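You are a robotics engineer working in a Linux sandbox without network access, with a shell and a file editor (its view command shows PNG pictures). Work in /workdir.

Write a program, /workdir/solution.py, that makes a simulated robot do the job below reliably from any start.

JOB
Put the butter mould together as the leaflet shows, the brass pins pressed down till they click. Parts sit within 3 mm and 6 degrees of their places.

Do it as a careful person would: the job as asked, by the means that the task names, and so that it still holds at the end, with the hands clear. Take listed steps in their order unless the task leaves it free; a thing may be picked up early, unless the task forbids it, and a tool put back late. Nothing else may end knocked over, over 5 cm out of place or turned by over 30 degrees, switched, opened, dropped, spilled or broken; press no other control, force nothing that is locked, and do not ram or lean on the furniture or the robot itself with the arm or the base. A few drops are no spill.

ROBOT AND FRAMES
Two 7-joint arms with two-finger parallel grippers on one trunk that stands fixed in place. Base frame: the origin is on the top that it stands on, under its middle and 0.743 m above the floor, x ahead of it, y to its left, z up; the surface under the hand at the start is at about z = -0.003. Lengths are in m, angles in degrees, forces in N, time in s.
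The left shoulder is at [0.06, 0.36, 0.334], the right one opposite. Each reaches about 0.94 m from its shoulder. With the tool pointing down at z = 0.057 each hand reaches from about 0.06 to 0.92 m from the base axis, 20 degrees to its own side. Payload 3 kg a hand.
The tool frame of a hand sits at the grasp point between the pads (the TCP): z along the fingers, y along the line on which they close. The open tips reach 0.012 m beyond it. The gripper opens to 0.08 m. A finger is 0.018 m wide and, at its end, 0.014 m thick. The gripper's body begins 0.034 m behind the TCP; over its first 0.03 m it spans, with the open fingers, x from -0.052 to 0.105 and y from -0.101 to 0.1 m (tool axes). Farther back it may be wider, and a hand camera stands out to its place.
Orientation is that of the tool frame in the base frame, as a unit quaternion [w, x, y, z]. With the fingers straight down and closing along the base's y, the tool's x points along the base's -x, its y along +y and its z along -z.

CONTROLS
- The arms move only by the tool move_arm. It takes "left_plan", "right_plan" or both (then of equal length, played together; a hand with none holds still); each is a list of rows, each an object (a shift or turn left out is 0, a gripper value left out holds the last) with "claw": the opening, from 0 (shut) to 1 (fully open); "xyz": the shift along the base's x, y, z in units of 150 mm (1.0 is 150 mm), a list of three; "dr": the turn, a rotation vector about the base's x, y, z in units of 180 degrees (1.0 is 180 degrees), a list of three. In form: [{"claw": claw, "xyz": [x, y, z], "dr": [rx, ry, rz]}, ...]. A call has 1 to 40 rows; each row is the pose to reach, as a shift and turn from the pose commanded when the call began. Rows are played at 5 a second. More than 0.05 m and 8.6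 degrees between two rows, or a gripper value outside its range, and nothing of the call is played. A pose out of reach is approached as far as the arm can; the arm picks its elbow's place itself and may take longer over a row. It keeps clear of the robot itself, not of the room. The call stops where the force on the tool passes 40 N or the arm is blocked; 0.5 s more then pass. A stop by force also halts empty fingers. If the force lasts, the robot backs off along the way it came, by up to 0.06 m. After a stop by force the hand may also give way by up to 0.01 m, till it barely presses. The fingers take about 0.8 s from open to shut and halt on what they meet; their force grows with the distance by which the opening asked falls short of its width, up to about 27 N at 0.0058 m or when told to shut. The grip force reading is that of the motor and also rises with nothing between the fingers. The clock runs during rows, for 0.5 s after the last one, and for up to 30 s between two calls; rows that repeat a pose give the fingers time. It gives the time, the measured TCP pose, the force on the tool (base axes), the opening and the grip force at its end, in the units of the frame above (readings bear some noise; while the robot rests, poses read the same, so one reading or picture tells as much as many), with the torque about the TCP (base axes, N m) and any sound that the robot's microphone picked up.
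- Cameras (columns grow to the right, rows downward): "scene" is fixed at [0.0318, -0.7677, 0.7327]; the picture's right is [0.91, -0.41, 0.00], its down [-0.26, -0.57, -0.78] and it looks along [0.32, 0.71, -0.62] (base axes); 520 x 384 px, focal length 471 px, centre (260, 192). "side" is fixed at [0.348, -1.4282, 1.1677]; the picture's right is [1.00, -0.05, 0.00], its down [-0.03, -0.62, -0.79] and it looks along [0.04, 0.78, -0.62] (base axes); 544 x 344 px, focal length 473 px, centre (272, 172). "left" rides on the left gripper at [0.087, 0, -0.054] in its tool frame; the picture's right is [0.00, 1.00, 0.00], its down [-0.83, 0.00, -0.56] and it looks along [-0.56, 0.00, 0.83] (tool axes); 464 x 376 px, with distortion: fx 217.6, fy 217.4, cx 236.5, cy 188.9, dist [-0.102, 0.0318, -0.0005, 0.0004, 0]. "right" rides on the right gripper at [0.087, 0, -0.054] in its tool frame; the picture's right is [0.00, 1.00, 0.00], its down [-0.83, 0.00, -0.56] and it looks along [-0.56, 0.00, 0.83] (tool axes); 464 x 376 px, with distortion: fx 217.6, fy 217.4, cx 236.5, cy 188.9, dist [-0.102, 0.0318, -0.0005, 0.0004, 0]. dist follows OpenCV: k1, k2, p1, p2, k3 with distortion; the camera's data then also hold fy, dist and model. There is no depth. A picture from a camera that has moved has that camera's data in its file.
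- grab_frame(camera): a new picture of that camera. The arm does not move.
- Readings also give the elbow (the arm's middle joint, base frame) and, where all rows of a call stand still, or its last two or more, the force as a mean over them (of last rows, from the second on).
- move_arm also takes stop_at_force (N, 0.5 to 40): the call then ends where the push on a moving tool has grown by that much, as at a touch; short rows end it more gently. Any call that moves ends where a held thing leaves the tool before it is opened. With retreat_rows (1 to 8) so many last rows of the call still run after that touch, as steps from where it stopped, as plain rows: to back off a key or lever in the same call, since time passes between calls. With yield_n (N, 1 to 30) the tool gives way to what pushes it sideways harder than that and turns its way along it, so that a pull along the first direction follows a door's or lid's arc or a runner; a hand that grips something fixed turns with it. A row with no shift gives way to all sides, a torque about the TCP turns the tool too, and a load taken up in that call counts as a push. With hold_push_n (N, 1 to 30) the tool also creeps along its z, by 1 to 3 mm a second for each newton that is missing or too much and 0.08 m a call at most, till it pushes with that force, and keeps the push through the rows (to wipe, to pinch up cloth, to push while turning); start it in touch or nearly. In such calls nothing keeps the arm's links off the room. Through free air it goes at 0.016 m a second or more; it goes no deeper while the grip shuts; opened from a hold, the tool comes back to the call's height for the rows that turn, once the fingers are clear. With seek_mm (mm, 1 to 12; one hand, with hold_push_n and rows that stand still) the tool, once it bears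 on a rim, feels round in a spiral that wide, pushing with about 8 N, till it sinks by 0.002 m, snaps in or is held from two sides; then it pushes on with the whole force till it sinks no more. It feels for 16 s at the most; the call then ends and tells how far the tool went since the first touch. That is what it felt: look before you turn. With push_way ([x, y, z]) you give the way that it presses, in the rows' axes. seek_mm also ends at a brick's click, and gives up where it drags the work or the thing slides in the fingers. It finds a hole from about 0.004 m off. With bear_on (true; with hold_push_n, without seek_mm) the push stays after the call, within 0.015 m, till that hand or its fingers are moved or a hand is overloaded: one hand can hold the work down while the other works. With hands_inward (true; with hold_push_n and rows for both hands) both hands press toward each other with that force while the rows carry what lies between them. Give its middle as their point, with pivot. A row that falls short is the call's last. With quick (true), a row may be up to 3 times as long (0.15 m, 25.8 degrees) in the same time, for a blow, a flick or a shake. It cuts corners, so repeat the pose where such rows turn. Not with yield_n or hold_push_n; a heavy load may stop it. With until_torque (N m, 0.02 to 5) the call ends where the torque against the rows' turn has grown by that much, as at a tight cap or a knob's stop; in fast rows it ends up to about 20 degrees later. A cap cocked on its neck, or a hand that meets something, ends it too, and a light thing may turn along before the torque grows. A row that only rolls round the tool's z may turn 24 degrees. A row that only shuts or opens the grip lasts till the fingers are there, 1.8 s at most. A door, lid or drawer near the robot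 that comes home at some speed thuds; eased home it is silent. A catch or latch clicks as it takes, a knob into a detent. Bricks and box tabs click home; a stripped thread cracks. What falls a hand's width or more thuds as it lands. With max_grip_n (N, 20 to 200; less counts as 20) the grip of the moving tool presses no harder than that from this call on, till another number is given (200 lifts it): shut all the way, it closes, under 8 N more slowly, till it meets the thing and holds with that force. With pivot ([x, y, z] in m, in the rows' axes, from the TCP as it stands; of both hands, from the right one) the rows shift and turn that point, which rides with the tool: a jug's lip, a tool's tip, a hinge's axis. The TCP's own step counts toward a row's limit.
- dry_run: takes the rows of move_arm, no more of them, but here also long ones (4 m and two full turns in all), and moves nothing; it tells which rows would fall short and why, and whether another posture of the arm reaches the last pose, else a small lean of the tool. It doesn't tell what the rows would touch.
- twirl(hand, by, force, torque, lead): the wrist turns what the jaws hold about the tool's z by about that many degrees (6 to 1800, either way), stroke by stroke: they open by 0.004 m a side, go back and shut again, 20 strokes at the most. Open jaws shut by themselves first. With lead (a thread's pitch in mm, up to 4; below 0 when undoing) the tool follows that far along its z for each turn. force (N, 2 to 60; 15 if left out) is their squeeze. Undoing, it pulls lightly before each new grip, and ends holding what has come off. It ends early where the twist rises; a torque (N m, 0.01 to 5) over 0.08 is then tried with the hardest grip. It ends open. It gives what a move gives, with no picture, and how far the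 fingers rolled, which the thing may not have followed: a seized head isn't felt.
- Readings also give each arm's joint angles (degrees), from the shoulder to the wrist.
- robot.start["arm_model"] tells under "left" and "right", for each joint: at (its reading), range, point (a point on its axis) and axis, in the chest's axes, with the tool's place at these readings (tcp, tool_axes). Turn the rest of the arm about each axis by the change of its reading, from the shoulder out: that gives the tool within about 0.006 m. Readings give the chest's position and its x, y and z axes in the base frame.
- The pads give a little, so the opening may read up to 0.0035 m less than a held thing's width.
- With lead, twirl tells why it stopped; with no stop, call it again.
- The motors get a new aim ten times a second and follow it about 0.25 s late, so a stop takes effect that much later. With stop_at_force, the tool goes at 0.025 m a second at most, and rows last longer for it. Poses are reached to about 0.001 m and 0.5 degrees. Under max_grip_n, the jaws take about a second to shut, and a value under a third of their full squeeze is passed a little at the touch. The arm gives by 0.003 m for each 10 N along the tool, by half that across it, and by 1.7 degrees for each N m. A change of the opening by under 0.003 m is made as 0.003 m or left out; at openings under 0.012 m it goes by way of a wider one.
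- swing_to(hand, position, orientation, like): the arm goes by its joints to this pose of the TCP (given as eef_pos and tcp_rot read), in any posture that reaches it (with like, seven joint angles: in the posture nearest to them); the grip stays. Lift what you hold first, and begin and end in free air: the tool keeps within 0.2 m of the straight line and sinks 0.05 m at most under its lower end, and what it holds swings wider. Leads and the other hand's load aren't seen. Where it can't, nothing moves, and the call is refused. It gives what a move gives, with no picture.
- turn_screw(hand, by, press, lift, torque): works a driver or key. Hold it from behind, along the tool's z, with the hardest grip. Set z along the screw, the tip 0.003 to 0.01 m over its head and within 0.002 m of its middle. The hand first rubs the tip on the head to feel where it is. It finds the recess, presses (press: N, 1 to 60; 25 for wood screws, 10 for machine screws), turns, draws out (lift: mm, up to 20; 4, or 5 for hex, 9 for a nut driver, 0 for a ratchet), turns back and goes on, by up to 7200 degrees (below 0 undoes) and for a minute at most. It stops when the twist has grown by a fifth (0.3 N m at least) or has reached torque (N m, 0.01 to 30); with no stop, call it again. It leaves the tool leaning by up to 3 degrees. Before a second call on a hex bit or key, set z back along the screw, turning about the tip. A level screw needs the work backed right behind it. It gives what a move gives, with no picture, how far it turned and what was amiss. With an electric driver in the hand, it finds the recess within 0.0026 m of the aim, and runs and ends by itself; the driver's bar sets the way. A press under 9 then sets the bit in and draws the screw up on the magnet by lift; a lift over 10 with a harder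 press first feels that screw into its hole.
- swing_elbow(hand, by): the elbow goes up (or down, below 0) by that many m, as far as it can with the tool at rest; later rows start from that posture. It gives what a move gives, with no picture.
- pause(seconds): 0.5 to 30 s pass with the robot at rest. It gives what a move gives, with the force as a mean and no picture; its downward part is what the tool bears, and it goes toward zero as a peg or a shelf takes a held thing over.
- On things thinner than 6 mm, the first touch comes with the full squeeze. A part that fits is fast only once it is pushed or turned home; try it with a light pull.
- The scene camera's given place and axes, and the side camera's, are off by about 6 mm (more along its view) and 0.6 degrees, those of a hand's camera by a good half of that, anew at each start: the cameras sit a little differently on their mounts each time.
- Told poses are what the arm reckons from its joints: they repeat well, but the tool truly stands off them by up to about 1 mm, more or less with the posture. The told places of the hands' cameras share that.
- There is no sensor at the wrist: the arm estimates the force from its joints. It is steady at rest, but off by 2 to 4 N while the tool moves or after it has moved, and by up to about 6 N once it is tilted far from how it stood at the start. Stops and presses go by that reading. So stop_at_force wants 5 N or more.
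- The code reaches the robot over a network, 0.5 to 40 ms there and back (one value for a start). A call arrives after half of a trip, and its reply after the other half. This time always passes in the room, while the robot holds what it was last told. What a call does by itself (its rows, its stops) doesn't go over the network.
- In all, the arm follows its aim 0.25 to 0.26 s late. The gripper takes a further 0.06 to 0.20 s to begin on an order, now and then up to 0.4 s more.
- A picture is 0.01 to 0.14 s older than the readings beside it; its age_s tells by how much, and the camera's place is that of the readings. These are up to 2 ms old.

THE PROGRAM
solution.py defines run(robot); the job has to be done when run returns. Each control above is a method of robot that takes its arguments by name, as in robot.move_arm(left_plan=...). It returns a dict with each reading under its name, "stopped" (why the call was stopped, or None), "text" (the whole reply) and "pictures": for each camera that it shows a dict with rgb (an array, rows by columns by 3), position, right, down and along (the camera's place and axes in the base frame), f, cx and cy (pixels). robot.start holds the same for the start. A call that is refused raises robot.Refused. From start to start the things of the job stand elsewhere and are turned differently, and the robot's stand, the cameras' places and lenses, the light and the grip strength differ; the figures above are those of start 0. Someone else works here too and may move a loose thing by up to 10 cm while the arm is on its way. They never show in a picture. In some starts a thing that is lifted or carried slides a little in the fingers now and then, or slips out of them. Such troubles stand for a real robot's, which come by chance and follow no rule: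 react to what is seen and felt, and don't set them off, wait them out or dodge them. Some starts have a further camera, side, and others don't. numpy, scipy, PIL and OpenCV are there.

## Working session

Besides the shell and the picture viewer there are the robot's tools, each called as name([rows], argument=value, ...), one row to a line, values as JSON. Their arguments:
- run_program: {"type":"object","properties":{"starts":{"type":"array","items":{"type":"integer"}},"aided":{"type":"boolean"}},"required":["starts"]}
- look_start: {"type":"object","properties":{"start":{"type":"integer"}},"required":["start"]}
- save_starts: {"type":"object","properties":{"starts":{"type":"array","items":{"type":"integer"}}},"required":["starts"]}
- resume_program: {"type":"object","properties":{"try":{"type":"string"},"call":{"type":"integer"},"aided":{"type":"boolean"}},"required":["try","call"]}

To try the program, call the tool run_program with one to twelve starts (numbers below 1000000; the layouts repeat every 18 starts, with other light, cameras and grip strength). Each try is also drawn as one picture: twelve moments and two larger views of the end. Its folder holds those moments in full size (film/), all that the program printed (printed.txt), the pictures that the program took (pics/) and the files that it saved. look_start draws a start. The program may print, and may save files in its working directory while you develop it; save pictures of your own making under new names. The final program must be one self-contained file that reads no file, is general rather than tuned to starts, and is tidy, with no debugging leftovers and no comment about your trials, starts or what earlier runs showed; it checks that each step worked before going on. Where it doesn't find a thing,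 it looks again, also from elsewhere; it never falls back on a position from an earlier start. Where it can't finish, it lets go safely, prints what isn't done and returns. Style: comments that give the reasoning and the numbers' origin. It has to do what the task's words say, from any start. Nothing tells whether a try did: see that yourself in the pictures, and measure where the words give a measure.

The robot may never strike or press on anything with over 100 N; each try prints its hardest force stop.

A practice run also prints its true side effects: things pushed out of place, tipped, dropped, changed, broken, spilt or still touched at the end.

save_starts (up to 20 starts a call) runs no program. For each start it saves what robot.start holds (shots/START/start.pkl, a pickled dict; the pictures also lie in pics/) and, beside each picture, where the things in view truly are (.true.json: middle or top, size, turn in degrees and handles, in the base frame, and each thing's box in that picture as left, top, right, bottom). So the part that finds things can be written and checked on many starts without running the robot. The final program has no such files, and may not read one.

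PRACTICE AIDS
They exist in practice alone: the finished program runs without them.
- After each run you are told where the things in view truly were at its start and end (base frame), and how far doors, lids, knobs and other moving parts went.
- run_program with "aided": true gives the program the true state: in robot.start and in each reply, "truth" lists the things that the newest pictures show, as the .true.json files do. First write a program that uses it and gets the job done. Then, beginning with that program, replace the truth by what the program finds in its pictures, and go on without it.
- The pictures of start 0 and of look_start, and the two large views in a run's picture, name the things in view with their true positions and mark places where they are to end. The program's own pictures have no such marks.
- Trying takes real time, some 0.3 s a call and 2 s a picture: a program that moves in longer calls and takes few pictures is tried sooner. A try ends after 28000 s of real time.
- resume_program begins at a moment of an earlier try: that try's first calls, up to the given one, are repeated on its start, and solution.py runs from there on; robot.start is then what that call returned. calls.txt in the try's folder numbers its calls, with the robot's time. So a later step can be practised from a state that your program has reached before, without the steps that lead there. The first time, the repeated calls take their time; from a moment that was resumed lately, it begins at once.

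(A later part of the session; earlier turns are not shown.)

```bash
cd /workdir; cat dev/lay.txt; cat dev/lay.py; cat solution.py | tail -90
```

```text
== 0 [0.5498, 0.2453, 0.2762] [0.5883, -0.2376, 0.239] [ 0.0318 -0.7677  0.7327] ['scene', 'right', 'left', 'side'] [((384, 520, 3), 470.9), ((376, 464, 3), 217.6), ((376, 464, 3), 217.6), ((344, 544, 3), 472.6)]
   brass pin [0.456, 0.278, 0.055] [0.02, 0.02, 0.106] -104.0 0 [0.003, 0.108] {}
   brass pin [0.47, 0.332, 0.055] [0.02, 0.02, 0.106] -104.0 0 [0.003, 0.108] {}
   butter mould base [0.228, -0.105, 0.008] [0.21, 0.116, 0.022] -169.0 0 [-0.003, 0.019] {}
   butter presser [0.363, -0.344, 0.037] [0.107, 0.049, 0.08] -67.0 0 [-0.003, 0.077] {}
   carved print block [0.417, -0.021, 0.007] [0.108, 0.05, 0.022] -76.0 0 [-0.003, 0.018] {}
   end piece [0.369, 0.3, 0.041] [0.01, 0.061, 0.056] -104.0 0 [0.013, 0.069] {}
   end piece [0.383, 0.354, 0.041] [0.01, 0.061, 0.056] -104.0 0 [0.013, 0.069] {}
   grooved side [0.235, 0.138, 0.037] [0.176, 0.014, 0.064] 13.0 0 [0.005, 0.069] {}
   grooved side [0.25, 0.073, 0.037] [0.176, 0.014, 0.064] 13.0 0 [0.005, 0.069] {}
   leaflet [0.649, 0.018, 0.129] [0.42, 0.193, 0.265] -82.0 0 [-0.003, 0.262] {}
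   long drainer [0.242, 0.105, 0.007] [0.116, 0.2, 0.02] -77.0 0 [-0.003, 0.017] {}
   short drainer [0.415, 0.317, 0.012] [0.104, 0.17, 0.03] -104.0 0 [-0.003, 0.027] {}
   wooden yoke [0.429, -0.15, 0.015] [0.018, 0.104, 0.036] 63.0 0 [-0.003, 0.033] {}
   wooden yoke [0.634, -0.38, 0.015] [0.018, 0.104, 0.036] -104.0 0 [-0.003, 0.033] {}
== 1 [0.5436, 0.1348, 0.2679] [0.5212, -0.3697, 0.2932] [-0.2805  0.013   0.8457] ['scene', 'right', 'left', 'side'] [((384, 520, 3), 507.1), ((376, 464, 3), 217.6), ((376, 464, 3), 217.6), ((344, 544, 3), 325.9)]
   brass pin [0.268, 0.272, 0.057] [0.02, 0.02, 0.106] -69.0 0 [0.004, 0.11] {}
   brass pin [0.288, 0.22, 0.057] [0.02, 0.02, 0.106] -69.0 0 [0.004, 0.11] {}
   butter mould base [0.272, -0.162, 0.009] [0.21, 0.116, 0.022] 34.0 0 [-0.002, 0.02] {}
   butter presser [0.447, -0.267, 0.038] [0.107, 0.049, 0.08] 57.0 0 [-0.002, 0.078] {}
   carved print block [0.485, -0.529, 0.009] [0.108, 0.05, 0.022] -115.0 0 [-0.002, 0.02] {}
   end piece [0.184, 0.24, 0.042] [0.01, 0.061, 0.056] -69.0 0 [0.014, 0.07] {}
   end piece [0.204, 0.188, 0.042] [0.01, 0.061, 0.056] -69.0 0 [0.014, 0.07] {}
   grooved side [0.242, 0.054, 0.038] [0.176, 0.014, 0.064] 32.0 0 [0.006, 0.07] {}
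   grooved side [0.277, -0.002, 0.038] [0.176, 0.014, 0.064] 32.0 0 [0.006, 0.07] {}
   leaflet [0.582, -0.016, 0.131] [0.42, 0.193, 0.265] -58.0 0 [-0.002, 0.263] {}
   long drainer [0.26, 0.026, 0.008] [0.116, 0.2, 0.02] -58.0 0 [-0.002, 0.018] {}
   short drainer [0.231, 0.228, 0.013] [0.104, 0.17, 0.03] -69.0 0 [-0.002, 0.028] {}
   wooden yoke [0.444, -0.118, 0.016] [0.018, 0.104, 0.036] 27.0 0 [-0.002, 0.034] {}
   wooden yoke [0.489, -0.399, 0.016] [0.018, 0.104, 0.036] -17.0 0 [-0.002, 0.034] {}
== 2 [0.6355, 0.2351, 0.3337] [0.5571, -0.3095, 0.3389] [ 0.1637 -0.7905  0.7381] ['scene', 'right', 'left', 'side'] [((384, 520, 3), 364.6), ((376, 464, 3), 217.6), ((376, 464, 3), 217.6), ((344, 544, 3), 472.6)]
   brass pin [0.44, 0.291, 0.051] [0.02, 0.02, 0.106] -91.0 0 [-0.002, 0.104] {}
   brass pin [0.441, 0.347, 0.051] [0.02, 0.02, 0.106] -91.0 0 [-0.002, 0.104] {}
   butter mould base [0.38, -0.051, 0.003] [0.21, 0.116, 0.022] -139.0 0 [-0.008, 0.014] {}
   butter presser [0.401, -0.305, 0.032] [0.107, 0.049, 0.08] -87.0 0 [-0.008, 0.072] {}
   carved print block [0.292, -0.275, 0.003] [0.108, 0.05, 0.022] -103.0 0 [-0.008, 0.014] {}
   end piece [0.35, 0.292, 0.036] [0.01, 0.061, 0.056] -91.0 0 [0.008, 0.064] {}
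   end piece [0.351, 0.348, 0.036] [0.01, 0.061, 0.056] -91.0 0 [0.008, 0.064] {}
   grooved side [0.358, 0.171, 0.032] [0.176, 0.014, 0.064] 6.0 0 [0.0, 0.064] {}
   grooved side [0.365, 0.105, 0.032] [0.176, 0.014, 0.064] 6.0 0 [0.0, 0.064] {}
   leaflet [0.612, 0.041, 0.125] [0.42, 0.193, 0.265] -85.0 0 [-0.008, 0.258] {}
   long drainer [0.362, 0.138, 0.002] [0.116, 0.2, 0.02] -84.0 0 [-0.008, 0.012] {}
   short drainer [0.391, 0.32, 0.007] [0.104, 0.17, 0.03] -91.0 0 [-0.008, 0.022] {}
   wooden yoke [0.45, -0.507, 0.01] [0.018, 0.104, 0.036] -48.0 0 [-0.008, 0.028] {}
   wooden yoke [0.514, -0.253, 0.01] [0.018, 0.104, 0.036] 92.0 0 [-0.008, 0.028] {}
== 3 [0.3789, 0.5788, 0.3007] [0.5567, 0.0583, 0.3402] [-0.0607 -0.2359  0.8259] ['scene', 'right', 'left', 'side'] [((384, 520, 3), 392.6), ((376, 464, 3), 217.6), ((376, 464, 3), 217.6), ((344, 544, 3), 371.1)]
   brass pin [0.563, 0.605, 0.049] [0.02, 0.02, 0.106] -81.0 0 [-0.004, 0.102] {}
   brass pin [0.572, 0.55, 0.049] [0.02, 0.02, 0.106] -81.0 0 [-0.004, 0.102] {}
   butter mould base [0.275, 0.206, 0.001] [0.21, 0.116, 0.022] -63.0 0 [-0.01, 0.012] {}
   butter presser [0.473, 0.231, 0.03] [0.107, 0.049, 0.08] -137.0 0 [-0.01, 0.07] {}
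   carved print block [0.389, -0.039, 0.001] [0.108, 0.05, 0.022] 164.0 0 [-0.01, 0.012] {}
   end piece [0.475, 0.591, 0.034] [0.01, 0.061, 0.056] -81.0 0 [0.006, 0.062] {}
   end piece [0.483, 0.536, 0.034] [0.01, 0.061, 0.056] -81.0 0 [0.006, 0.062] {}
   grooved side [0.369, 0.388, 0.03] [0.176, 0.014, 0.064] -8.0 0 [-0.002, 0.062] {}
   grooved side [0.379, 0.454, 0.03] [0.176, 0.014, 0.064] -8.0 0 [-0.002, 0.062] {}
   leaflet [0.68, 0.162, 0.123] [0.42, 0.193, 0.265] -97.0 0 [-0.01, 0.256] {}
   long drainer [0.374, 0.421, 0.0] [0.116, 0.2, 0.02] -98.0 0 [-0.01, 0.01] {}
   short drainer [0.518, 0.57, 0.005] [0.104, 0.17, 0.03] -81.0 0 [-0.01, 0.02] {}
   wooden yoke [0.312, -0.152, 0.008] [0.018, 0.104, 0.036] -107.0 0 [-0.01, 0.026] {}
   wooden yoke [0.427, 0.071, 0.008] [0.018, 0.104, 0.036] -37.0 0 [-0.01, 0.026] {}
== 4 [0.3403, 0.4375, 0.3058] [0.5384, 0.0166, 0.2714] [-0.1874 -0.1705  0.8192] ['scene', 'right', 'left', 'side'] [((384, 520, 3), 527.5), ((376, 464, 3), 217.6), ((376, 464, 3), 217.6), ((344, 544, 3), 368.7)]
   brass pin [0.392, 0.526, 0.052] [0.02, 0.02, 0.106] -121.0 0 [-0.001, 0.105] {}
   brass pin [0.421, 0.574, 0.052] [0.02, 0.02, 0.106] -121.0 0 [-0.001, 0.105] {}
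   butter mould base [0.359, 0.209, 0.004] [0.21, 0.116, 0.022] -96.0 0 [-0.007, 0.015] {}
   butter presser [0.478, 0.15, 0.033] [0.107, 0.049, 0.08] 71.0 0 [-0.007, 0.073] {}
   carved print block [0.289, 0.011, 0.004] [0.108, 0.05, 0.022] -70.0 0 [-0.007, 0.015] {}
   end piece [0.315, 0.572, 0.037] [0.01, 0.061, 0.056] -121.0 0 [0.009, 0.065] {}
   end piece [0.344, 0.62, 0.037] [0.01, 0.061, 0.056] -121.0 0 [0.009, 0.065] {}
   grooved side [0.435, 0.363, 0.033] [0.176, 0.014, 0.064] -1.0 0 [0.001, 0.065] {}
   grooved side [0.435, 0.429, 0.033] [0.176, 0.014, 0.064] -1.0 0 [0.001, 0.065] {}
   leaflet [0.659, 0.152, 0.126] [0.42, 0.193, 0.265] -94.0 0 [-0.007, 0.258] {}
   long drainer [0.435, 0.396, 0.003] [0.116, 0.2, 0.02] -91.0 0 [-0.007, 0.013] {}
   short drainer [0.363, 0.576, 0.008] [0.104, 0.17, 0.03] -121.0 0 [-0.007, 0.023] {}
   wooden yoke [0.439, -0.004, 0.011] [0.018, 0.104, 0.036] 66.0 0 [-0.007, 0.029] {}
   wooden yoke [0.46, -0.153, 0.011] [0.018, 0.104, 0.036] 52.0 0 [-0.007, 0.029] {}
== 6 [0.5513, 0.0988, 0.2801] [0.511, -0.4232, 0.3312] [ 0.2274 -0.8966  0.6223] ['scene', 'right', 'left', 'side'] [((384, 520, 3), 439.9), ((376, 464, 3), 217.6), ((376, 464, 3), 217.6), ((344, 544, 3), 317.6)]
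   brass pin [0.27, 0.191, 0.051] [0.02, 0.02, 0.106] -83.0 0 [-0.001, 0.104] {}
   brass pin [0.277, 0.136, 0.051] [0.02, 0.02, 0.106] -83.0 0 [-0.001, 0.104] {}
   butter mould base [0.233, -0.232, 0.004] [0.21, 0.116, 0.022] 7.0 0 [-0.007, 0.015] {}
   butter presser [0.398, -0.11, 0.033] [0.107, 0.049, 0.08] 20.0 0 [-0.007, 0.073] {}
   carved print block [0.283, -0.395, 0.003] [0.108, 0.05, 0.022] -165.0 0 [-0.007, 0.014] {}
   end piece [0.181, 0.18, 0.037] [0.01, 0.061, 0.056] -83.0 0 [0.009, 0.065] {}
   end piece [0.188, 0.125, 0.037] [0.01, 0.061, 0.056] -83.0 0 [0.009, 0.065] {}
   grooved side [0.35, -0.018, 0.033] [0.176, 0.014, 0.064] -3.0 0 [0.001, 0.065] {}
   grooved side [0.353, 0.048, 0.033] [0.176, 0.014, 0.064] -3.0 0 [0.001, 0.065] {}
   leaflet [0.64, -0.189, 0.125] [0.42, 0.193, 0.265] -77.0 0 [-0.007, 0.258] {}
   long drainer [0.351, 0.015, 0.003] [0.116, 0.2, 0.02] -93.0 0 [-0.007, 0.013] {}
   short drainer [0.224, 0.157, 0.008] [0.104, 0.17, 0.03] -83.0 0 [-0.007, 0.023] {}
   wooden yoke [0.404, -0.485, 0.011] [0.018, 0.104, 0.036] 95.0 0 [-0.007, 0.029] {}
   wooden yoke [0.481, -0.243, 0.011] [0.018, 0.104, 0.036] 136.0 0 [-0.007, 0.029] {}
== 8 [0.4809, 0.0654, 0.2381] [0.4843, -0.2508, 0.2909] [-0.1266  0.1696  0.9022] ['scene', 'right', 'left', 'side'] [((384, 520, 3), 443.1), ((376, 464, 3), 217.6), ((376, 464, 3), 217.6), ((344, 544, 3), 377.9)]
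   brass pin [0.184, 0.234, 0.05] [0.02, 0.02, 0.106] -54.0 0 [-0.003, 0.103] {}
   brass pin [0.218, 0.189, 0.05] [0.02, 0.02, 0.106] -54.0 0 [-0.003, 0.103] {}
   butter mould base [0.294, -0.203, 0.002] [0.21, 0.116, 0.022] -146.0 0 [-0.009, 0.013] {}
   butter presser [0.399, -0.062, 0.031] [0.107, 0.049, 0.08] -79.0 0 [-0.009, 0.071] {}
   carved print block [0.345, -0.345, 0.002] [0.108, 0.05, 0.022] -61.0 0 [-0.009, 0.013] {}
   end piece [0.112, 0.181, 0.035] [0.01, 0.061, 0.056] -54.0 0 [0.007, 0.063] {}
   end piece [0.145, 0.135, 0.035] [0.01, 0.061, 0.056] -54.0 0 [0.007, 0.063] {}
   grooved side [0.19, 0.024, 0.031] [0.176, 0.014, 0.064] 26.0 0 [-0.001, 0.063] {}
   grooved side [0.219, -0.035, 0.031] [0.176, 0.014, 0.064] 26.0 0 [-0.001, 0.063] {}
   leaflet [0.532, 0.068, 0.124] [0.42, 0.193, 0.265] -57.0 0 [-0.009, 0.257] {}
   long drainer [0.204, -0.005, 0.001] [0.116, 0.2, 0.02] -64.0 0 [-0.009, 0.011] {}
   short drainer [0.161, 0.182, 0.006] [0.104, 0.17, 0.03] -54.0 0 [-0.009, 0.021] {}
   wooden yoke [0.509, -0.236, 0.009] [0.018, 0.104, 0.036] -130.0 0 [-0.009, 0.027] {}
   wooden yoke [0.642, -0.39, 0.009] [0.018, 0.104, 0.036] 11.0 0 [-0.009, 0.027] {}
== 9 [0.6163, 0.0073, 0.2413] [0.5296, -0.4132, 0.2396] [ 0.0654 -0.8531  0.7602] ['scene', 'right', 'left', 'side'] [((384, 520, 3), 393.3), ((376, 464, 3), 217.6), ((376, 464, 3), 217.6), ((344, 544, 3), 458.7)]
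   brass pin [0.439, 0.205, 0.057] [0.02, 0.02, 0.106] -72.0 0 [0.004, 0.11] {}
   brass pin [0.457, 0.152, 0.057] [0.02, 0.02, 0.106] -72.0 0 [0.004, 0.11] {}
   butter mould base [0.191, -0.177, 0.009] [0.21, 0.116, 0.022] -176.0 0 [-0.002, 0.02] {}
   butter presser [0.436, -0.274, 0.038] [0.107, 0.049, 0.08] -17.0 0 [-0.002, 0.078] {}
   carved print block [0.287, -0.383, 0.009] [0.108, 0.05, 0.022] -146.0 0 [-0.002, 0.02] {}
   end piece [0.354, 0.177, 0.042] [0.01, 0.061, 0.056] -72.0 0 [0.014, 0.07] {}
   end piece [0.371, 0.124, 0.042] [0.01, 0.061, 0.056] -72.0 0 [0.014, 0.07] {}
   grooved side [0.285, 0.028, 0.038] [0.176, 0.014, 0.064] 6.0 0 [0.006, 0.07] {}
   grooved side [0.292, -0.038, 0.038] [0.176, 0.014, 0.064] 6.0 0 [0.006, 0.07] {}
   leaflet [0.649, -0.207, 0.131] [0.42, 0.193, 0.265] -90.0 0 [-0.002, 0.264] {}
   long drainer [0.288, -0.005, 0.008] [0.116, 0.2, 0.02] -84.0 0 [-0.002, 0.018] {}
   short drainer [0.401, 0.163, 0.013] [0.104, 0.17, 0.03] -72.0 0 [-0.002, 0.028] {}
   wooden yoke [0.386, -0.558, 0.016] [0.018, 0.104, 0.036] 179.0 0 [-0.002, 0.034] {}
   wooden yoke [0.448, -0.414, 0.016] [0.018, 0.104, 0.036] 39.0 0 [-0.002, 0.034] {}
== 10 [0.3738, 0.4592, 0.2833] [0.5894, 0.0054, 0.3267] [-0.0685 -0.2293  0.9207] ['scene', 'right', 'left', 'side'] [((384, 520, 3), 453.0), ((376, 464, 3), 217.6), ((376, 464, 3), 217.6), ((344, 544, 3), 370.7)]
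   brass pin [0.361, 0.548, 0.054] [0.02, 0.02, 0.106] -114.0 0 [0.002, 0.107] {}
   brass pin [0.384, 0.599, 0.054] [0.02, 0.02, 0.106] -115.0 0 [0.002, 0.107] {}
   butter mould base [0.201, 0.212, 0.007] [0.21, 0.116, 0.022] -177.0 0 [-0.004, 0.018] {}
   butter presser [0.429, 0.226, 0.036] [0.107, 0.049, 0.08] -174.0 0 [-0.004, 0.076] {}
   carved print block [0.314, 0.01, 0.006] [0.108, 0.05, 0.022] -114.0 0 [-0.004, 0.017] {}
   end piece [0.279, 0.585, 0.04] [0.01, 0.061, 0.056] -115.0 0 [0.012, 0.068] {}
   end piece [0.303, 0.636, 0.04] [0.01, 0.061, 0.056] -115.0 0 [0.012, 0.068] {}
   grooved side [0.363, 0.366, 0.036] [0.176, 0.014, 0.064] -18.0 0 [0.004, 0.068] {}
   grooved side [0.383, 0.429, 0.036] [0.176, 0.014, 0.064] -18.0 0 [0.004, 0.068] {}
   leaflet [0.602, 0.177, 0.128] [0.42, 0.193, 0.265] -93.0 0 [-0.004, 0.261] {}
   long drainer [0.373, 0.398, 0.006] [0.116, 0.2, 0.02] -108.0 0 [-0.004, 0.016] {}
   short drainer [0.327, 0.594, 0.011] [0.104, 0.17, 0.03] -115.0 0 [-0.004, 0.026] {}
   wooden yoke [0.375, -0.191, 0.014] [0.018, 0.104, 0.036] -173.0 0 [-0.004, 0.032] {}
   wooden yoke [0.414, 0.035, 0.014] [0.018, 0.104, 0.036] 163.0 0 [-0.004, 0.032] {}
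== 11 [0.4849, -0.0184, 0.2464] [0.3873, -0.4856, 0.3372] [ 0.0783 -1.1116  0.6827] ['scene', 'right', 'left', 'side'] [((384, 520, 3), 434.0), ((376, 464, 3), 217.6), ((376, 464, 3), 217.6), ((344, 544, 3), 472.6)]
   brass pin [0.314, 0.086, 0.052] [0.02, 0.02, 0.106] -95.0 0 [-0.001, 0.105] {}
   brass pin [0.319, 0.142, 0.052] [0.02, 0.02, 0.106] -95.0 0 [-0.001, 0.105] {}
   butter mould base [0.258, -0.27, 0.004] [0.21, 0.116, 0.022] -169.0 0 [-0.007, 0.015] {}
   butter presser [0.427, -0.449, 0.033] [0.107, 0.049, 0.08] -157.0 0 [-0.007, 0.073] {}
   carved print block [0.243, -0.387, 0.004] [0.108, 0.05, 0.022] -177.0 0 [-0.007, 0.015] {}
   end piece [0.224, 0.094, 0.037] [0.01, 0.061, 0.056] -95.0 0 [0.009, 0.065] {}
   end piece [0.229, 0.15, 0.037] [0.01, 0.061, 0.056] -95.0 0 [0.009, 0.065] {}
   grooved side [0.241, -0.049, 0.033] [0.176, 0.014, 0.064] 31.0 0 [0.001, 0.065] {}
   grooved side [0.275, -0.106, 0.033] [0.176, 0.014, 0.064] 31.0 0 [0.001, 0.065] {}
   leaflet [0.621, -0.12, 0.126] [0.42, 0.193, 0.265] -81.0 0 [-0.007, 0.258] {}
   long drainer [0.258, -0.077, 0.003] [0.116, 0.2, 0.02] -59.0 0 [-0.007, 0.013] {}
   short drainer [0.267, 0.118, 0.008] [0.104, 0.17, 0.03] -95.0 0 [-0.007, 0.023] {}
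   wooden yoke [0.311, -0.635, 0.011] [0.018, 0.104, 0.036] 45.0 0 [-0.007, 0.029] {}
   wooden yoke [0.439, -0.736, 0.011] [0.018, 0.104, 0.036] 8.0 0 [-0.007, 0.029] {}
== 12 [0.5172, 0.2136, 0.2899] [0.5993, -0.3088, 0.3401] [ 0.4418 -0.7971  0.8065] ['scene', 'right', 'left', 'side'] [((384, 520, 3), 339.0), ((376, 464, 3), 217.6), ((376, 464, 3), 217.6), ((344, 544, 3), 472.6)]
   brass pin [0.212, 0.324, 0.052] [0.02, 0.02, 0.106] -39.0 0 [-0.001, 0.105] {}
   brass pin [0.256, 0.289, 0.052] [0.02, 0.02, 0.106] -39.0 0 [-0.001, 0.105] {}
   butter mould base [0.291, -0.032, 0.004] [0.21, 0.116, 0.022] 33.0 0 [-0.007, 0.015] {}
   butter presser [0.489, -0.289, 0.033] [0.107, 0.049, 0.08] 46.0 0 [-0.007, 0.073] {}
   carved print block [0.417, -0.079, 0.004] [0.108, 0.05, 0.022] -142.0 0 [-0.007, 0.015] {}
   end piece [0.156, 0.254, 0.037] [0.01, 0.061, 0.056] -39.0 0 [0.009, 0.065] {}
   end piece [0.199, 0.219, 0.037] [0.01, 0.061, 0.056] -39.0 0 [0.009, 0.065] {}
   grooved side [0.161, 0.094, 0.033] [0.176, 0.014, 0.064] 32.0 0 [0.001, 0.065] {}
   grooved side [0.196, 0.038, 0.033] [0.176, 0.014, 0.064] 32.0 0 [0.001, 0.065] {}
< truncated lines 161-233 >
...9, 0.033] [0.176, 0.014, 0.064] -14.0 0 [0.001, 0.065] {}
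   leaflet [0.653, 0.173, 0.125] [0.42, 0.193, 0.265] -97.0 0 [-0.007, 0.258] {}
   long drainer [0.333, 0.437, 0.003] [0.116, 0.2, 0.02] -104.0 0 [-0.007, 0.013] {}
   short drainer [0.328, 0.593, 0.008] [0.104, 0.17, 0.03] -99.0 0 [-0.007, 0.023] {}
   wooden yoke [0.37, -0.246, 0.011] [0.018, 0.104, 0.036] 125.0 0 [-0.007, 0.029] {}
   wooden yoke [0.442, 0.012, 0.011] [0.018, 0.104, 0.036] 1.0 0 [-0.007, 0.029] {}
== 18 [0.626, 0.2599, 0.3378] [0.5853, -0.1849, 0.2481] [ 0.0247 -0.7694  0.7058] ['scene', 'right', 'left', 'side'] [((384, 520, 3), 464.2), ((376, 464, 3), 217.6), ((376, 464, 3), 217.6), ((344, 544, 3), 472.6)]
   brass pin [0.456, 0.278, 0.054] [0.02, 0.02, 0.106] -104.0 0 [0.001, 0.107] {}
   brass pin [0.47, 0.332, 0.054] [0.02, 0.02, 0.106] -104.0 0 [0.001, 0.107] {}
   butter mould base [0.228, -0.105, 0.006] [0.21, 0.116, 0.022] -169.0 0 [-0.005, 0.017] {}
   butter presser [0.363, -0.344, 0.035] [0.107, 0.049, 0.08] -67.0 0 [-0.005, 0.075] {}
   carved print block [0.417, -0.021, 0.006] [0.108, 0.05, 0.022] -76.0 0 [-0.005, 0.017] {}
   end piece [0.369, 0.3, 0.039] [0.01, 0.061, 0.056] -104.0 0 [0.011, 0.067] {}
   end piece [0.383, 0.354, 0.039] [0.01, 0.061, 0.056] -104.0 0 [0.011, 0.067] {}
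   grooved side [0.235, 0.138, 0.035] [0.176, 0.014, 0.064] 13.0 0 [0.003, 0.067] {}
   grooved side [0.25, 0.073, 0.035] [0.176, 0.014, 0.064] 13.0 0 [0.003, 0.067] {}
   leaflet [0.649, 0.018, 0.128] [0.42, 0.193, 0.265] -82.0 0 [-0.005, 0.261] {}
   short drainer [0.415, 0.317, 0.01] [0.104, 0.17, 0.03] -104.0 0 [-0.005, 0.025] {}
   wooden yoke [0.429, -0.15, 0.013] [0.018, 0.104, 0.036] 63.0 0 [-0.005, 0.031] {}
   wooden yoke [0.634, -0.38, 0.013] [0.018, 0.104, 0.036] -104.0 0 [-0.005, 0.031] {}
== 23 [0.3737, 0.4595, 0.267] [0.6005, 0.0848, 0.2396] [-0.1129 -0.2106  0.8452] ['scene', 'right', 'left', 'side'] [((384, 520, 3), 463.3), ((376, 464, 3), 217.6), ((376, 464, 3), 217.6), ((344, 544, 3), 428.7)]
   brass pin [0.515, 0.639, 0.052] [0.02, 0.02, 0.106] -74.0 0 [-0.001, 0.104] {}
   brass pin [0.531, 0.585, 0.052] [0.02, 0.02, 0.106] -74.0 0 [-0.001, 0.104] {}
   butter mould base [0.329, 0.245, 0.004] [0.21, 0.116, 0.022] -6.0 0 [-0.007, 0.015] {}
   butter presser [0.462, 0.047, 0.033] [0.107, 0.049, 0.08] 80.0 0 [-0.007, 0.073] {}
   carved print block [0.286, 0.015, 0.004] [0.108, 0.05, 0.022] -116.0 0 [-0.007, 0.014] {}
   end piece [0.429, 0.614, 0.037] [0.01, 0.061, 0.056] -74.0 0 [0.009, 0.065] {}
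   end piece [0.444, 0.56, 0.037] [0.01, 0.061, 0.056] -74.0 0 [0.009, 0.065] {}
   grooved side [0.451, 0.383, 0.033] [0.176, 0.014, 0.064] -8.0 0 [0.001, 0.065] {}
   grooved side [0.46, 0.448, 0.033] [0.176, 0.014, 0.064] -8.0 0 [0.001, 0.065] {}
   leaflet [0.639, 0.137, 0.125] [0.42, 0.193, 0.265] -102.0 0 [-0.007, 0.258] {}
   long drainer [0.455, 0.416, 0.003] [0.116, 0.2, 0.02] -98.0 0 [-0.007, 0.013] {}
   short drainer [0.475, 0.598, 0.008] [0.104, 0.17, 0.03] -74.0 0 [-0.007, 0.023] {}
   wooden yoke [0.353, -0.039, 0.011] [0.018, 0.104, 0.036] 164.0 0 [-0.007, 0.029] {}
   wooden yoke [0.387, -0.218, 0.011] [0.018, 0.104, 0.036] -97.0 0 [-0.007, 0.029] {}
== 25 [0.5637, -0.0704, 0.2338] [0.3681, -0.4618, 0.3267] [ 0.4215 -1.2722  0.9125] ['scene', 'right', 'left', 'side'] [((384, 520, 3), 527.5), ((376, 464, 3), 217.6), ((376, 464, 3), 217.6), ((344, 544, 3), 352.4)]
   brass pin [0.099, 0.208, 0.051] [0.02, 0.02, 0.106] -24.0 0 [-0.002, 0.104] {}
   brass pin [0.15, 0.185, 0.051] [0.02, 0.02, 0.106] -24.0 0 [-0.002, 0.104] {}
   butter mould base [0.273, -0.286, 0.003] [0.21, 0.116, 0.022] 45.0 0 [-0.008, 0.014] {}
   butter presser [0.407, -0.408, 0.032] [0.107, 0.049, 0.08] -45.0 0 [-0.008, 0.072] {}
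   carved print block [0.497, -0.186, 0.003] [0.108, 0.05, 0.022] -116.0 0 [-0.008, 0.014] {}
   end piece [0.062, 0.126, 0.036] [0.01, 0.061, 0.056] -24.0 0 [0.008, 0.064] {}
   end piece [0.113, 0.103, 0.036] [0.01, 0.061, 0.056] -24.0 0 [0.008, 0.064] {}
   grooved side [0.123, -0.072, 0.032] [0.176, 0.014, 0.064] 49.0 0 [0.0, 0.064] {}
   grooved side [0.173, -0.115, 0.032] [0.176, 0.014, 0.064] 49.0 0 [0.0, 0.064] {}
   leaflet [0.574, 0.015, 0.125] [0.42, 0.193, 0.265] -53.0 0 [-0.008, 0.257] {}
   wooden yoke [0.618, -0.533, 0.01] [0.018, 0.104, 0.036] -23.0 0 [-0.008, 0.028] {}
   wooden yoke [0.706, -0.274, 0.01] [0.018, 0.104, 0.036] -116.0 0 [-0.008, 0.028] {}
== 36 [0.5507, 0.2844, 0.2682] [0.6148, -0.2342, 0.34] [ 0.0325 -0.8021  0.681 ] ['scene', 'right', 'left', 'side'] [((384, 520, 3), 527.5), ((376, 464, 3), 217.6), ((376, 464, 3), 217.6), ((344, 544, 3), 472.6)]
   brass pin [0.456, 0.278, 0.052] [0.02, 0.02, 0.106] -104.0 0 [-0.001, 0.105] {}
   brass pin [0.47, 0.332, 0.052] [0.02, 0.02, 0.106] -104.0 0 [-0.001, 0.105] {}
   butter mould base [0.228, -0.105, 0.004] [0.21, 0.116, 0.022] -169.0 0 [-0.007, 0.015] {}
   butter presser [0.363, -0.343, 0.033] [0.107, 0.049, 0.08] -67.0 0 [-0.007, 0.073] {}
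   carved print block [0.417, -0.021, 0.004] [0.108, 0.05, 0.022] -76.0 0 [-0.007, 0.015] {}
   end piece [0.369, 0.3, 0.037] [0.01, 0.061, 0.056] -104.0 0 [0.009, 0.065] {}
   end piece [0.382, 0.354, 0.037] [0.01, 0.061, 0.056] -104.0 0 [0.009, 0.065] {}
   grooved side [0.235, 0.138, 0.033] [0.176, 0.014, 0.064] 13.0 0 [0.001, 0.065] {}
   grooved side [0.25, 0.073, 0.033] [0.176, 0.014, 0.064] 13.0 0 [0.001, 0.065] {}
   leaflet [0.649, 0.018, 0.126] [0.42, 0.193, 0.265] -82.0 0 [-0.007, 0.258] {}
   long drainer [0.242, 0.105, 0.003] [0.116, 0.2, 0.02] -77.0 0 [-0.007, 0.013] {}
   short drainer [0.414, 0.317, 0.008] [0.104, 0.17, 0.03] -104.0 0 [-0.007, 0.023] {}
   wooden yoke [0.429, -0.15, 0.011] [0.018, 0.104, 0.036] 63.0 0 [-0.007, 0.029] {}
   wooden yoke [0.634, -0.38, 0.011] [0.018, 0.104, 0.036] -104.0 0 [-0.007, 0.029] {}
== 41 [0.3845, 0.4439, 0.2979] [0.6108, 0.0669, 0.2919] [-0.1771 -0.1454  0.8265] ['scene', 'right', 'left', 'side'] [((384, 520, 3), 464.9), ((376, 464, 3), 217.6), ((376, 464, 3), 217.6), ((344, 544, 3), 395.7)]
   brass pin [0.515, 0.639, 0.049] [0.02, 0.02, 0.106] -74.0 0 [-0.004, 0.102] {}
   brass pin [0.531, 0.585, 0.049] [0.02, 0.02, 0.106] -74.0 0 [-0.004, 0.102] {}
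   butter mould base [0.329, 0.245, 0.001] [0.21, 0.116, 0.022] -6.0 0 [-0.01, 0.012] {}
   butter presser [0.462, 0.047, 0.03] [0.107, 0.049, 0.08] 80.0 0 [-0.01, 0.07] {}
   carved print block [0.286, 0.015, 0.001] [0.108, 0.05, 0.022] -116.0 0 [-0.01, 0.012] {}
   end piece [0.429, 0.614, 0.034] [0.01, 0.061, 0.056] -74.0 0 [0.006, 0.062] {}
   end piece [0.444, 0.56, 0.034] [0.01, 0.061, 0.056] -74.0 0 [0.006, 0.062] {}
   grooved side [0.451, 0.383, 0.03] [0.176, 0.014, 0.064] -8.0 0 [-0.002, 0.062] {}
   grooved side [0.46, 0.448, 0.03] [0.176, 0.014, 0.064] -8.0 0 [-0.002, 0.062] {}
   leaflet [0.639, 0.137, 0.123] [0.42, 0.193, 0.265] -102.0 0 [-0.01, 0.255] {}
   long drainer [0.455, 0.416, 0.0] [0.116, 0.2, 0.02] -98.0 0 [-0.01, 0.01] {}
   short drainer [0.475, 0.598, 0.005] [0.104, 0.17, 0.03] -74.0 0 [-0.01, 0.02] {}
   wooden yoke [0.353, -0.039, 0.008] [0.018, 0.104, 0.036] 164.0 0 [-0.01, 0.026] {}
   wooden yoke [0.387, -0.218, 0.008] [0.018, 0.104, 0.036] -97.0 0 [-0.01, 0.026] {}
== 43 [0.6118, 0.0046, 0.2916] [0.4007, -0.5397, 0.2647] [ 0.4017 -1.1628  1.0353] ['scene', 'right', 'left', 'side'] [((384, 520, 3), 527.5), ((376, 464, 3), 217.6), ((376, 464, 3), 217.6), ((344, 544, 3), 337.9)]
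   brass pin [0.099, 0.208, 0.051] [0.02, 0.02, 0.106] -24.0 0 [-0.001, 0.104] {}
   brass pin [0.15, 0.185, 0.051] [0.02, 0.02, 0.106] -24.0 0 [-0.001, 0.104] {}
   butter mould base [0.273, -0.286, 0.004] [0.21, 0.116, 0.022] 45.0 0 [-0.007, 0.015] {}
   butter presser [0.407, -0.408, 0.033] [0.107, 0.049, 0.08] -45.0 0 [-0.007, 0.073] {}
   carved print block [0.497, -0.186, 0.003] [0.108, 0.05, 0.022] -116.0 0 [-0.007, 0.014] {}
   end piece [0.062, 0.126, 0.037] [0.01, 0.061, 0.056] -24.0 0 [0.009, 0.065] {}
   end piece [0.113, 0.103, 0.037] [0.01, 0.061, 0.056] -24.0 0 [0.009, 0.065] {}
   grooved side [0.123, -0.072, 0.033] [0.176, 0.014, 0.064] 49.0 0 [0.001, 0.065] {}
   grooved side [0.173, -0.115, 0.033] [0.176, 0.014, 0.064] 49.0 0 [0.001, 0.065] {}
   leaflet [0.574, 0.015, 0.125] [0.42, 0.193, 0.265] -53.0 0 [-0.007, 0.258] {}
   wooden yoke [0.618, -0.533, 0.011] [0.018, 0.104, 0.036] -23.0 0 [-0.007, 0.029] {}
   wooden yoke [0.706, -0.274, 0.011] [0.018, 0.104, 0.036] -116.0 0 [-0.007, 0.029] {}
import json,glob,pickle,numpy as np,cv2,os,sys
from PIL import Image
ss=sorted(int(x) for x in os.listdir('shots') if os.path.exists(f'shots/{x}/start.pkl'))
for s in ss:
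    d=pickle.load(open(f'shots/{s}/start.pkl','rb'))
    th={}
    for f in glob.glob(f'shots/{s}/pics/*.true.json'):
        for t in json.load(open(f))['things']:
            th[(t['name'],tuple(t['centre']))]=t
    print('==',s,d['left_eef_pos'],d['right_eef_pos'],d['pictures']['scene']['position'],list(d['pictures']), [ (p['rgb'].shape,p['f']) for p in d['pictures'].values()])
    for k in sorted(th):
        t=th[k]; print('  ',t['name'],t['centre'],t['size'],t['yaw'],t['tilt'],t['foot_top_z'],{a:b for a,b in t.items() if a not in('name','centre','size','yaw','tilt','foot_top_z','box')})
    im=cv2.resize(v.pic['rgb'][:,:,::-1].copy(),None,fx=k,fy=k,interpolation=cv2.INTER_CUBIC)
    for o in obs:
        if o is None: continue
        for u,r,w in zip(o['uv'],o['r'],o['w']):
            cv2.circle(im,tuple(np.round(((u+.5)*k-.5)*16).astype(int)),16,(0,255,0) if abs(r)<.5 and w>.2 else(0,0,255),-1,cv2.LINE_AA,4)
    return im
class Chain:
    def __init__(s,model,chest):
        s.at=np.radians(model['at']);s.lim=np.radians(model['range'])
        s.axis=np.array(model['axis'])@chest[:3,:3].T;s.axis/=np.linalg.norm(s.axis,axis=1)[:,None]
        s.point=apply(chest,model['point'])
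        s.tool=chest@pose(model['tcp'],Rot.from_matrix(np.array(model['tool_axes']).T).as_matrix())
        s.K=np.array([np.cross(np.eye(3),a) for a in s.axis])
    def fk(s,q):
        q=np.atleast_2d(q);d=q-s.at;R=np.tile(np.eye(3),(len(q),1,1));t=np.zeros((len(q),3));P=[];A=[]
        for i in range(7):
            p=R@s.point[i]+t;P.append(p);A.append(R@s.axis[i]);K=s.K[i]
            R=R@(np.eye(3)+np.sin(d[:,i,None,None])*K+(1-np.cos(d[:,i,None,None]))*(K@K));t=p-R@s.point[i]
        T=np.tile(np.eye(4),(len(q),1,1));T[:,:3,:3]=R;T[:,:3,3]=t
        return T@s.tool,np.stack(P,1),np.stack(A,1)
    def ik(s,T,q,free=(0,1,3,4,5,6)):
        q=np.array(np.atleast_2d(q));free=list(free);T=np.broadcast_to(T,(len(q),4,4))
        for _ in range(30):
            F,P,A=s.fk(q)
            e=np.c_[T[:,:3,3]-F[:,:3,3],.3*Rot.from_matrix(T[:,:3,:3]@F[:,:3,:3].transpose(0,2,1)).as_rotvec()]
            J=np.concatenate([np.cross(A,F[:,None,:3,3]-P),.3*A],2)[:,free]
            d=np.linalg.solve(J@J.transpose(0,2,1)+(1e-5+.05*(e*e).sum(1))[:,None,None]*np.eye(len(free)),J@e[:,:,None])[:,:,0]
            q[:,free]+=d/np.maximum(1,abs(d).max(1)/.5)[:,None]
        q[:,6]=(q[:,6]-s.lim[6].mean()+np.pi)%(2*np.pi)-np.pi+s.lim[6].mean()
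        return q,np.linalg.norm(e,axis=1)
DOWN=np.diag([-1.,1,-1])
class Arm:
    def __init__(s,robot,h):
        s.r=robot;s.h=h;s.last=st=robot.start;s.ch=Chain(st['arm_model'][h],pose(st['chest position'],np.array(st['chest axes']).T));s.cmd=s.T
    @property
    def T(s):return pose(s.last[s.h+'_eef_pos'],q2R(s.last[s.h+'_tcp_rot']))
    @property
    def q(s):return np.radians(s.last[s.h+'_joint angles'])
    def rep(s,n,o,T):
        t0=s.last['time'];s.last=o;s.cmd=T
        print(s.h,n,'t',o['time'],T[:3,3].round(4),'err',((s.T-T)[:3,3]*1e3).round(1),np.degrees(gap(inv(T)@s.T)[3:]).round(2),o['stopped'],o[s.h+'_joint angles'],o[s.h+'_wrist_force'],o[s.h+'_gripper_width'],o[s.h+'_grasp_force'],'fk',((s.ch.fk(s.q)[0][0]-s.T)[:3,3]*1e3).round(1),[l for l in o['text'].split('\n') if not l.startswith(('time','left_','right_','chest','left joints','right joints'))])
    def swing(s,T):
        d=T[:3,3]-s.ch.point[0];az=np.arctan2(d[1],d[0])*s.ch.axis[0,2]
        q,e=s.ch.ik(T,[az,0,0,2.2,0,.9,0]);print('plan',np.degrees(q[0]).round(1),e.round(4))
        x=Rot.from_matrix(T[:3,:3]).as_quat()
        s.rep('swing',s.r.swing_to(hand=s.h,position=list(T[:3,3]),orientation=list(x[[3,0,1,2]]),like=list(np.degrees(q[0]))),T)
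    def go(s,T,claw=None,step=.03,**kw):
        d=(T-s.cmd)[:3,3];rv=Rot.from_matrix(T[:3,:3]@s.cmd[:3,:3].T).as_rotvec()
        n=int(max(1,np.ceil(np.linalg.norm(d)/step),np.ceil(np.degrees(np.linalg.norm(rv))/8)))
        rows=[dict(xyz=list(d*(i+1)/n/.15),dr=list(rv*(i+1)/n/np.pi)) for i in range(n)]
        if claw is not None:
            for r in rows:r['claw']=claw
        s.rep('go',s.r.move_arm(**{s.h+'_plan':rows},**kw),T)
    def shot(s,name=''):
        o=s.r.grab_frame(camera=s.h);L=s.last
        PICS.append(dict(name=name,h=s.h,pic=o['pictures'][s.h],p=L[s.h+'_eef_pos'],q=L[s.h+'_tcp_rot'],w=L[s.h+'_gripper_width'],truth=o.get('truth'),last={k:v for k,v in L.items() if k!='pictures'}))
PICS=[]
def campose(target,yaw,pitch,dist):
    R=rot('z',yaw)@rot('y',34.2-pitch)@DOWN
    return pose(np.array(target)-R@[-.5625,0,.8268]*dist-R@[.087,0,-.054],R)
def up(T,z):return pose((0,0,z))@T
def TT(o,name): return [t for t in o['truth'] if t['name']==name]
def run(robot):
    np.set_printoptions(suppress=True,linewidth=250)
    L=Arm(robot,'left');R=Arm(robot,'right');st=robot.start
    try:
        L.go(up(L.cmd,.12));R.go(up(R.cmd,.15))
        L.swing(pose((.4,.36,.4),DOWN))
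        for y,yaw,p in((-.55,-30,10),(-.2,20,15),(.05,80,25)):
            R.swing(campose((.35,y,.5),yaw,p,0));R.shot('survey')
        R.swing(pose((.38,-.36,.35),DOWN))
        def show(A,B,name,yaw,depth,op,i=0):
            t=TT(st,name)[i];T=pose([*t['centre'][:2],t['foot_top_z'][1]-depth],rot('z',t['yaw']+yaw)@DOWN)
            home=B.cmd
            A.swing(up(T,.12));A.go(up(T,.06),claw=op/.08);A.shot('pre '+name);A.go(T);A.go(T,claw=0);A.go(up(T,.14));A.shot('held '+name)
            sg=1 if A is L else -1
            c=np.array([.4,.06*sg,.3])
            A.swing(pose(c,DOWN));B.swing(campose(c-[0,0,.08],80*sg,75,.23));B.shot('show '+name)
            A.go(pose(c,rot('z',-70*sg)@DOWN));B.last=A.last;B.shot('show '+name)
            A.go(pose(c,rot('x',-35*sg)@rot('z',-35*sg)@DOWN));B.last=A.last;B.shot('show '+name);A.shot('held '+name)
            B.swing(home)
            A.swing(up(T,.14));A.go(up(T,.03));A.go(up(T,-.002),step=.003,stop_at_force=8)
            A.go(A.cmd);A.go(A.cmd,claw=op/.08);A.go(up(A.cmd,.14),claw=op/.08)
        show(L,R,'grooved side',0,.012,.035,1)
        show(L,R,'end piece',90,.012,.03,1)
        show(L,R,'brass pin',90,.011,.04,1)
        L.swing(pose((.4,.36,.35),DOWN))
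        show(R,L,'carved print block',180,.004,.075)
        show(R,L,'butter presser',90,.014,.06)
    finally: pickle.dump((PICS,st['truth']),open('parts.pkl','wb'))
```

```bash
cd /workdir; cat > /tmp/v.py <<'E'
import pickle,cv2,numpy as np
p,_=pickle.load(open('runs/008_start0/parts.pkl','rb'))
print([(i,x['name']) for i,x in enumerate(p)])
ims=[p[i]['pic']['rgb'][:,:,::-1] for i in (0,1,2,3,4,9,10,15,16,21,22,28)]
cv2.imwrite('dev/a.png',np.vstack([np.hstack(ims[i*4:i*4+4]) for i in range(3)]))
E
python /tmp/v.py; python - <<'E'
import pickle
d=pickle.load(open('/workdir/shots/0/start.pkl','rb'))
print(d['arm_model'])
print(d['text'][:1500])
E
sed -n 1,14p runs/008_start0/printed.txt
```

```text
[(0, 'survey'), (1, 'survey'), (2, 'survey'), (3, 'pre grooved side'), (4, 'held grooved side'), (5, 'show grooved side'), (6, 'show grooved side'), (7, 'show grooved side'), (8, 'held grooved side'), (9, 'pre end piece'), (10, 'held end piece'), (11, 'show end piece'), (12, 'show end piece'), (13, 'show end piece'), (14, 'held end piece'), (15, 'pre brass pin'), (16, 'held brass pin'), (17, 'show brass pin'), (18, 'show brass pin'), (19, 'show brass pin'), (20, 'held brass pin'), (21, 'pre carved print block'), (22, 'held carved print block'), (23, 'show carved print block'), (24, 'show carved print block'), (25, 'show carved print block'), (26, 'held carved print block'), (27, 'pre butter presser'), (28, 'held butter presser'), (29, 'show butter presser'), (30, 'show butter presser'), (31, 'show butter presser'), (32, 'held butter presser')]
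{'left': {'at': [8.18, -3.78, 4.94, 131.79, 0.43, 51.95, 12.84], 'range': [[-164.0, 164.0], [-99.0, 99.0], [-164.0, 164.0], [6.0, 174.0], [-164.0, 164.0], [-33.0, 179.0], [-209.0, 119.0]], 'point': [[0.06, 0.36, 0.0], [0.06, 0.36, 0.0], [0.0394, 0.363, 0.3153], [0.1195, 0.3443, 0.3208], [0.4639, 0.2651, 0.1492], [0.4639, 0.2651, 0.1492], [0.5497, 0.2455, 0.0423]], 'axis': [[0.0, 0.0, -1.0], [0.1423, 0.9898, 0.0], [0.0653, -0.0094, -0.9978], [0.2268, 0.9739, 0.0057], [-0.768, 0.1752, 0.616], [0.2223, 0.975, -0.0002], [-0.0004, 0.0003, 1.0]], 'slides': [False, False, False, False, False, False, False], 'tcp': [0.5498, 0.2455, -0.0577], 'tool_axes': [[-1.0, 0.0001, -0.0004], [0.0001, 1.0, -0.0003], [0.0004, -0.0003, -1.0]]}, 'right': {'at': [8.2, 5.66, 4.93, 126.17, -0.68, 48.21, 13.65], 'range': [[-164.0, 164.0], [-99.0, 99.0], [-164.0, 164.0], [6.0, 174.0], [-164.0, 164.0], [-33.0, 179.0], [-209.0, 119.0]], 'point': [[0.06, -0.36, 0.0], [0.06, -0.36, 0.0], [0.0908, -0.3556, 0.3145], [0.1708, -0.3369, 0.3064], [0.5028, -0.2579, 0.1119], [0.5028, -0.2579, 0.1119], [0.5883, -0.2373, 0.0049]], 'axis': [[0.0, 0.0, 1.0], [-0.1426, 0.9898, 0.0], [0.0976, 0.0141, 0.9951], [-0.2267, 0.9739, 0.0085], [0.7247, 0.1745, -0.6666], [-0.2345, 0.9721, -0.0004], [-0.0002, -0.0005, -1.0]], 'slides': [False, False, False, False, False, False, False], 'tcp': [0.5883, -0.2374, -0.0951], 'tool_axes': [[-1.0, 0.0016, 0.0002], [0.0016, 1.0, -0.0005], [-0.0002, -0.0005, -1.0]]}}
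time: 0.0
left_eef_pos: [0.5498, 0.2453, 0.2762]
left_tcp_rot: [0.0, 0.0, 1.0, 0.0]
left_wrist_force: [0.0, 0.0, 0.0]
left_wrist_torque: [0.0, 0.0, 0.0]
left_gripper_width: 0.08
left_grasp_force: 0.1
left_joint angles: [8.2, -3.8, 4.9, 131.8, 0.4, 52.0, 12.8]
left_elbow: [0.1198, 0.344, 0.655]
right_eef_pos: [0.5883, -0.2376, 0.239]
right_tcp_rot: [0.0, 0.001, 1.0, 0.0]
right_wrist_force: [0.0, 0.0, 0.0]
right_wrist_torque: [0.0, 0.0, 0.0]
right_gripper_width: 0.08
right_grasp_force: 0.0
right_joint angles: [8.2, 5.7, 4.9, 126.2, -0.7, 48.2, 13.7]
right_elbow: [0.1709, -0.3371, 0.6399]
chest position: [-0.0001, 0.0, 0.3339]
chest axes: [[1.0, -0.0003, 0.0], [0.0003, 1.0, 0.0], [0.0, 0.0, 1.0]]
left go t 1.3 [0.5498 0.2453 0.3962] err [-0.6  0.2 -0.2] [0. 0. 0.] None [8.1, -10.2, 4.8, 120.6, 0.9, 69.6, 12.4] [1.1, -1.2, 0.4] 0.08 0.1 fk [-0.5 -0.4 -0.2] []
right go t 3.0 [ 0.5883 -0.2376  0.389 ] err [-0.9 -0.1  0.2] [0. 0. 0.] None [8.0, -3.1, 4.9, 113.7, 0.3, 69.4, 13.0] [-1.5, -1.1, 0.0] 0.08 0.1 fk [ 0.3 -0.6 -0.2] []
plan [ -0.  -40.1   0.  145.4   0.   74.7   0. ] [0.]
left swing t 4.7 [0.4  0.36 0.4 ] err [ 0.1 -0.1 -0.3] [0.11 0.11 0.11] None [0.3, -40.0, -0.2, 145.4, -0.1, 74.7, 0.0] [2.4, -0.1, 1.5] 0.08 0.0 fk [-0.2 -0.4 -0.2] []
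plan [-32.2 -11.8   0.  116.9  -0.9  99.1  -2.2] [0.]
right swing t 7.3 [ 0.3996 -0.5786  0.4151] err [1.1 0.3 0.1] [-0.18  0.12 -0.03] None [-30.2, -11.6, -1.9, 116.6, -1.0, 99.3, -1.9] [-1.2, -0.1, -0.7] 0.08 0.2 fk [-0.4 -0.4  0.3] []
plan [ 26.3 -16.9   0.  121.3   2.1  94.7   6.1] [0.]
right swing t 10.4 [ 0.4105 -0.178   0.4204] err [-0.2 -0.3  0.1] [0.08 0.   0.27] None [25.3, -17.0, 0.9, 121.4, 2.2, 94.7, 6.2] [-2.9, 0.4, -0.8] 0.08 0.0 fk [-0.2 -0.3 -0.1] []
plan [ 59.2   7.8   0.   92.3  -3.3  88.6 -20.5] [0.]
right swing t 12.1 [0.3634 0.1261 0.4328] err [0.1 0.2 0. ] [ 0.    0.08 -0.07] None [58.2, 7.8, 1.1, 92.2, -3.4, 88.6, -20.4] [-1.5, -1.8, -1.4] 0.08 0.1 fk [-0.1  0.1  0.1] []
plan [  0.  -43.    0.  154.6   0.   68.5   0. ] [0.]
right swing t 15.3 [ 0.38 -0.36  0.35] err [0.4 0.1 0.2] [-0.11 -0.23 -0.11] None [0.1, -43.1, -0.1, 154.6, 0.0, 68.3, -0.1] [-0.4, -0.4, -0.6] 0.08 0.0 fk [-0.  -0.1  0.2] []
plan [ 56.5 -18.8   0.  165.5   0.   33.3  69.5] [0.]
left swing t 17.6 [0.25  0.073 0.177] err [-0.1 -0.2 -0.6] [ 0.01 -0.11  0.14] None [54.4, -18.6, 2.4, 165.5, 1.2, 33.1, 68.7] [1.4, -0.5, 2.2] 0.08 0.1 fk [ 0.2  0.4 -0.4] []
```

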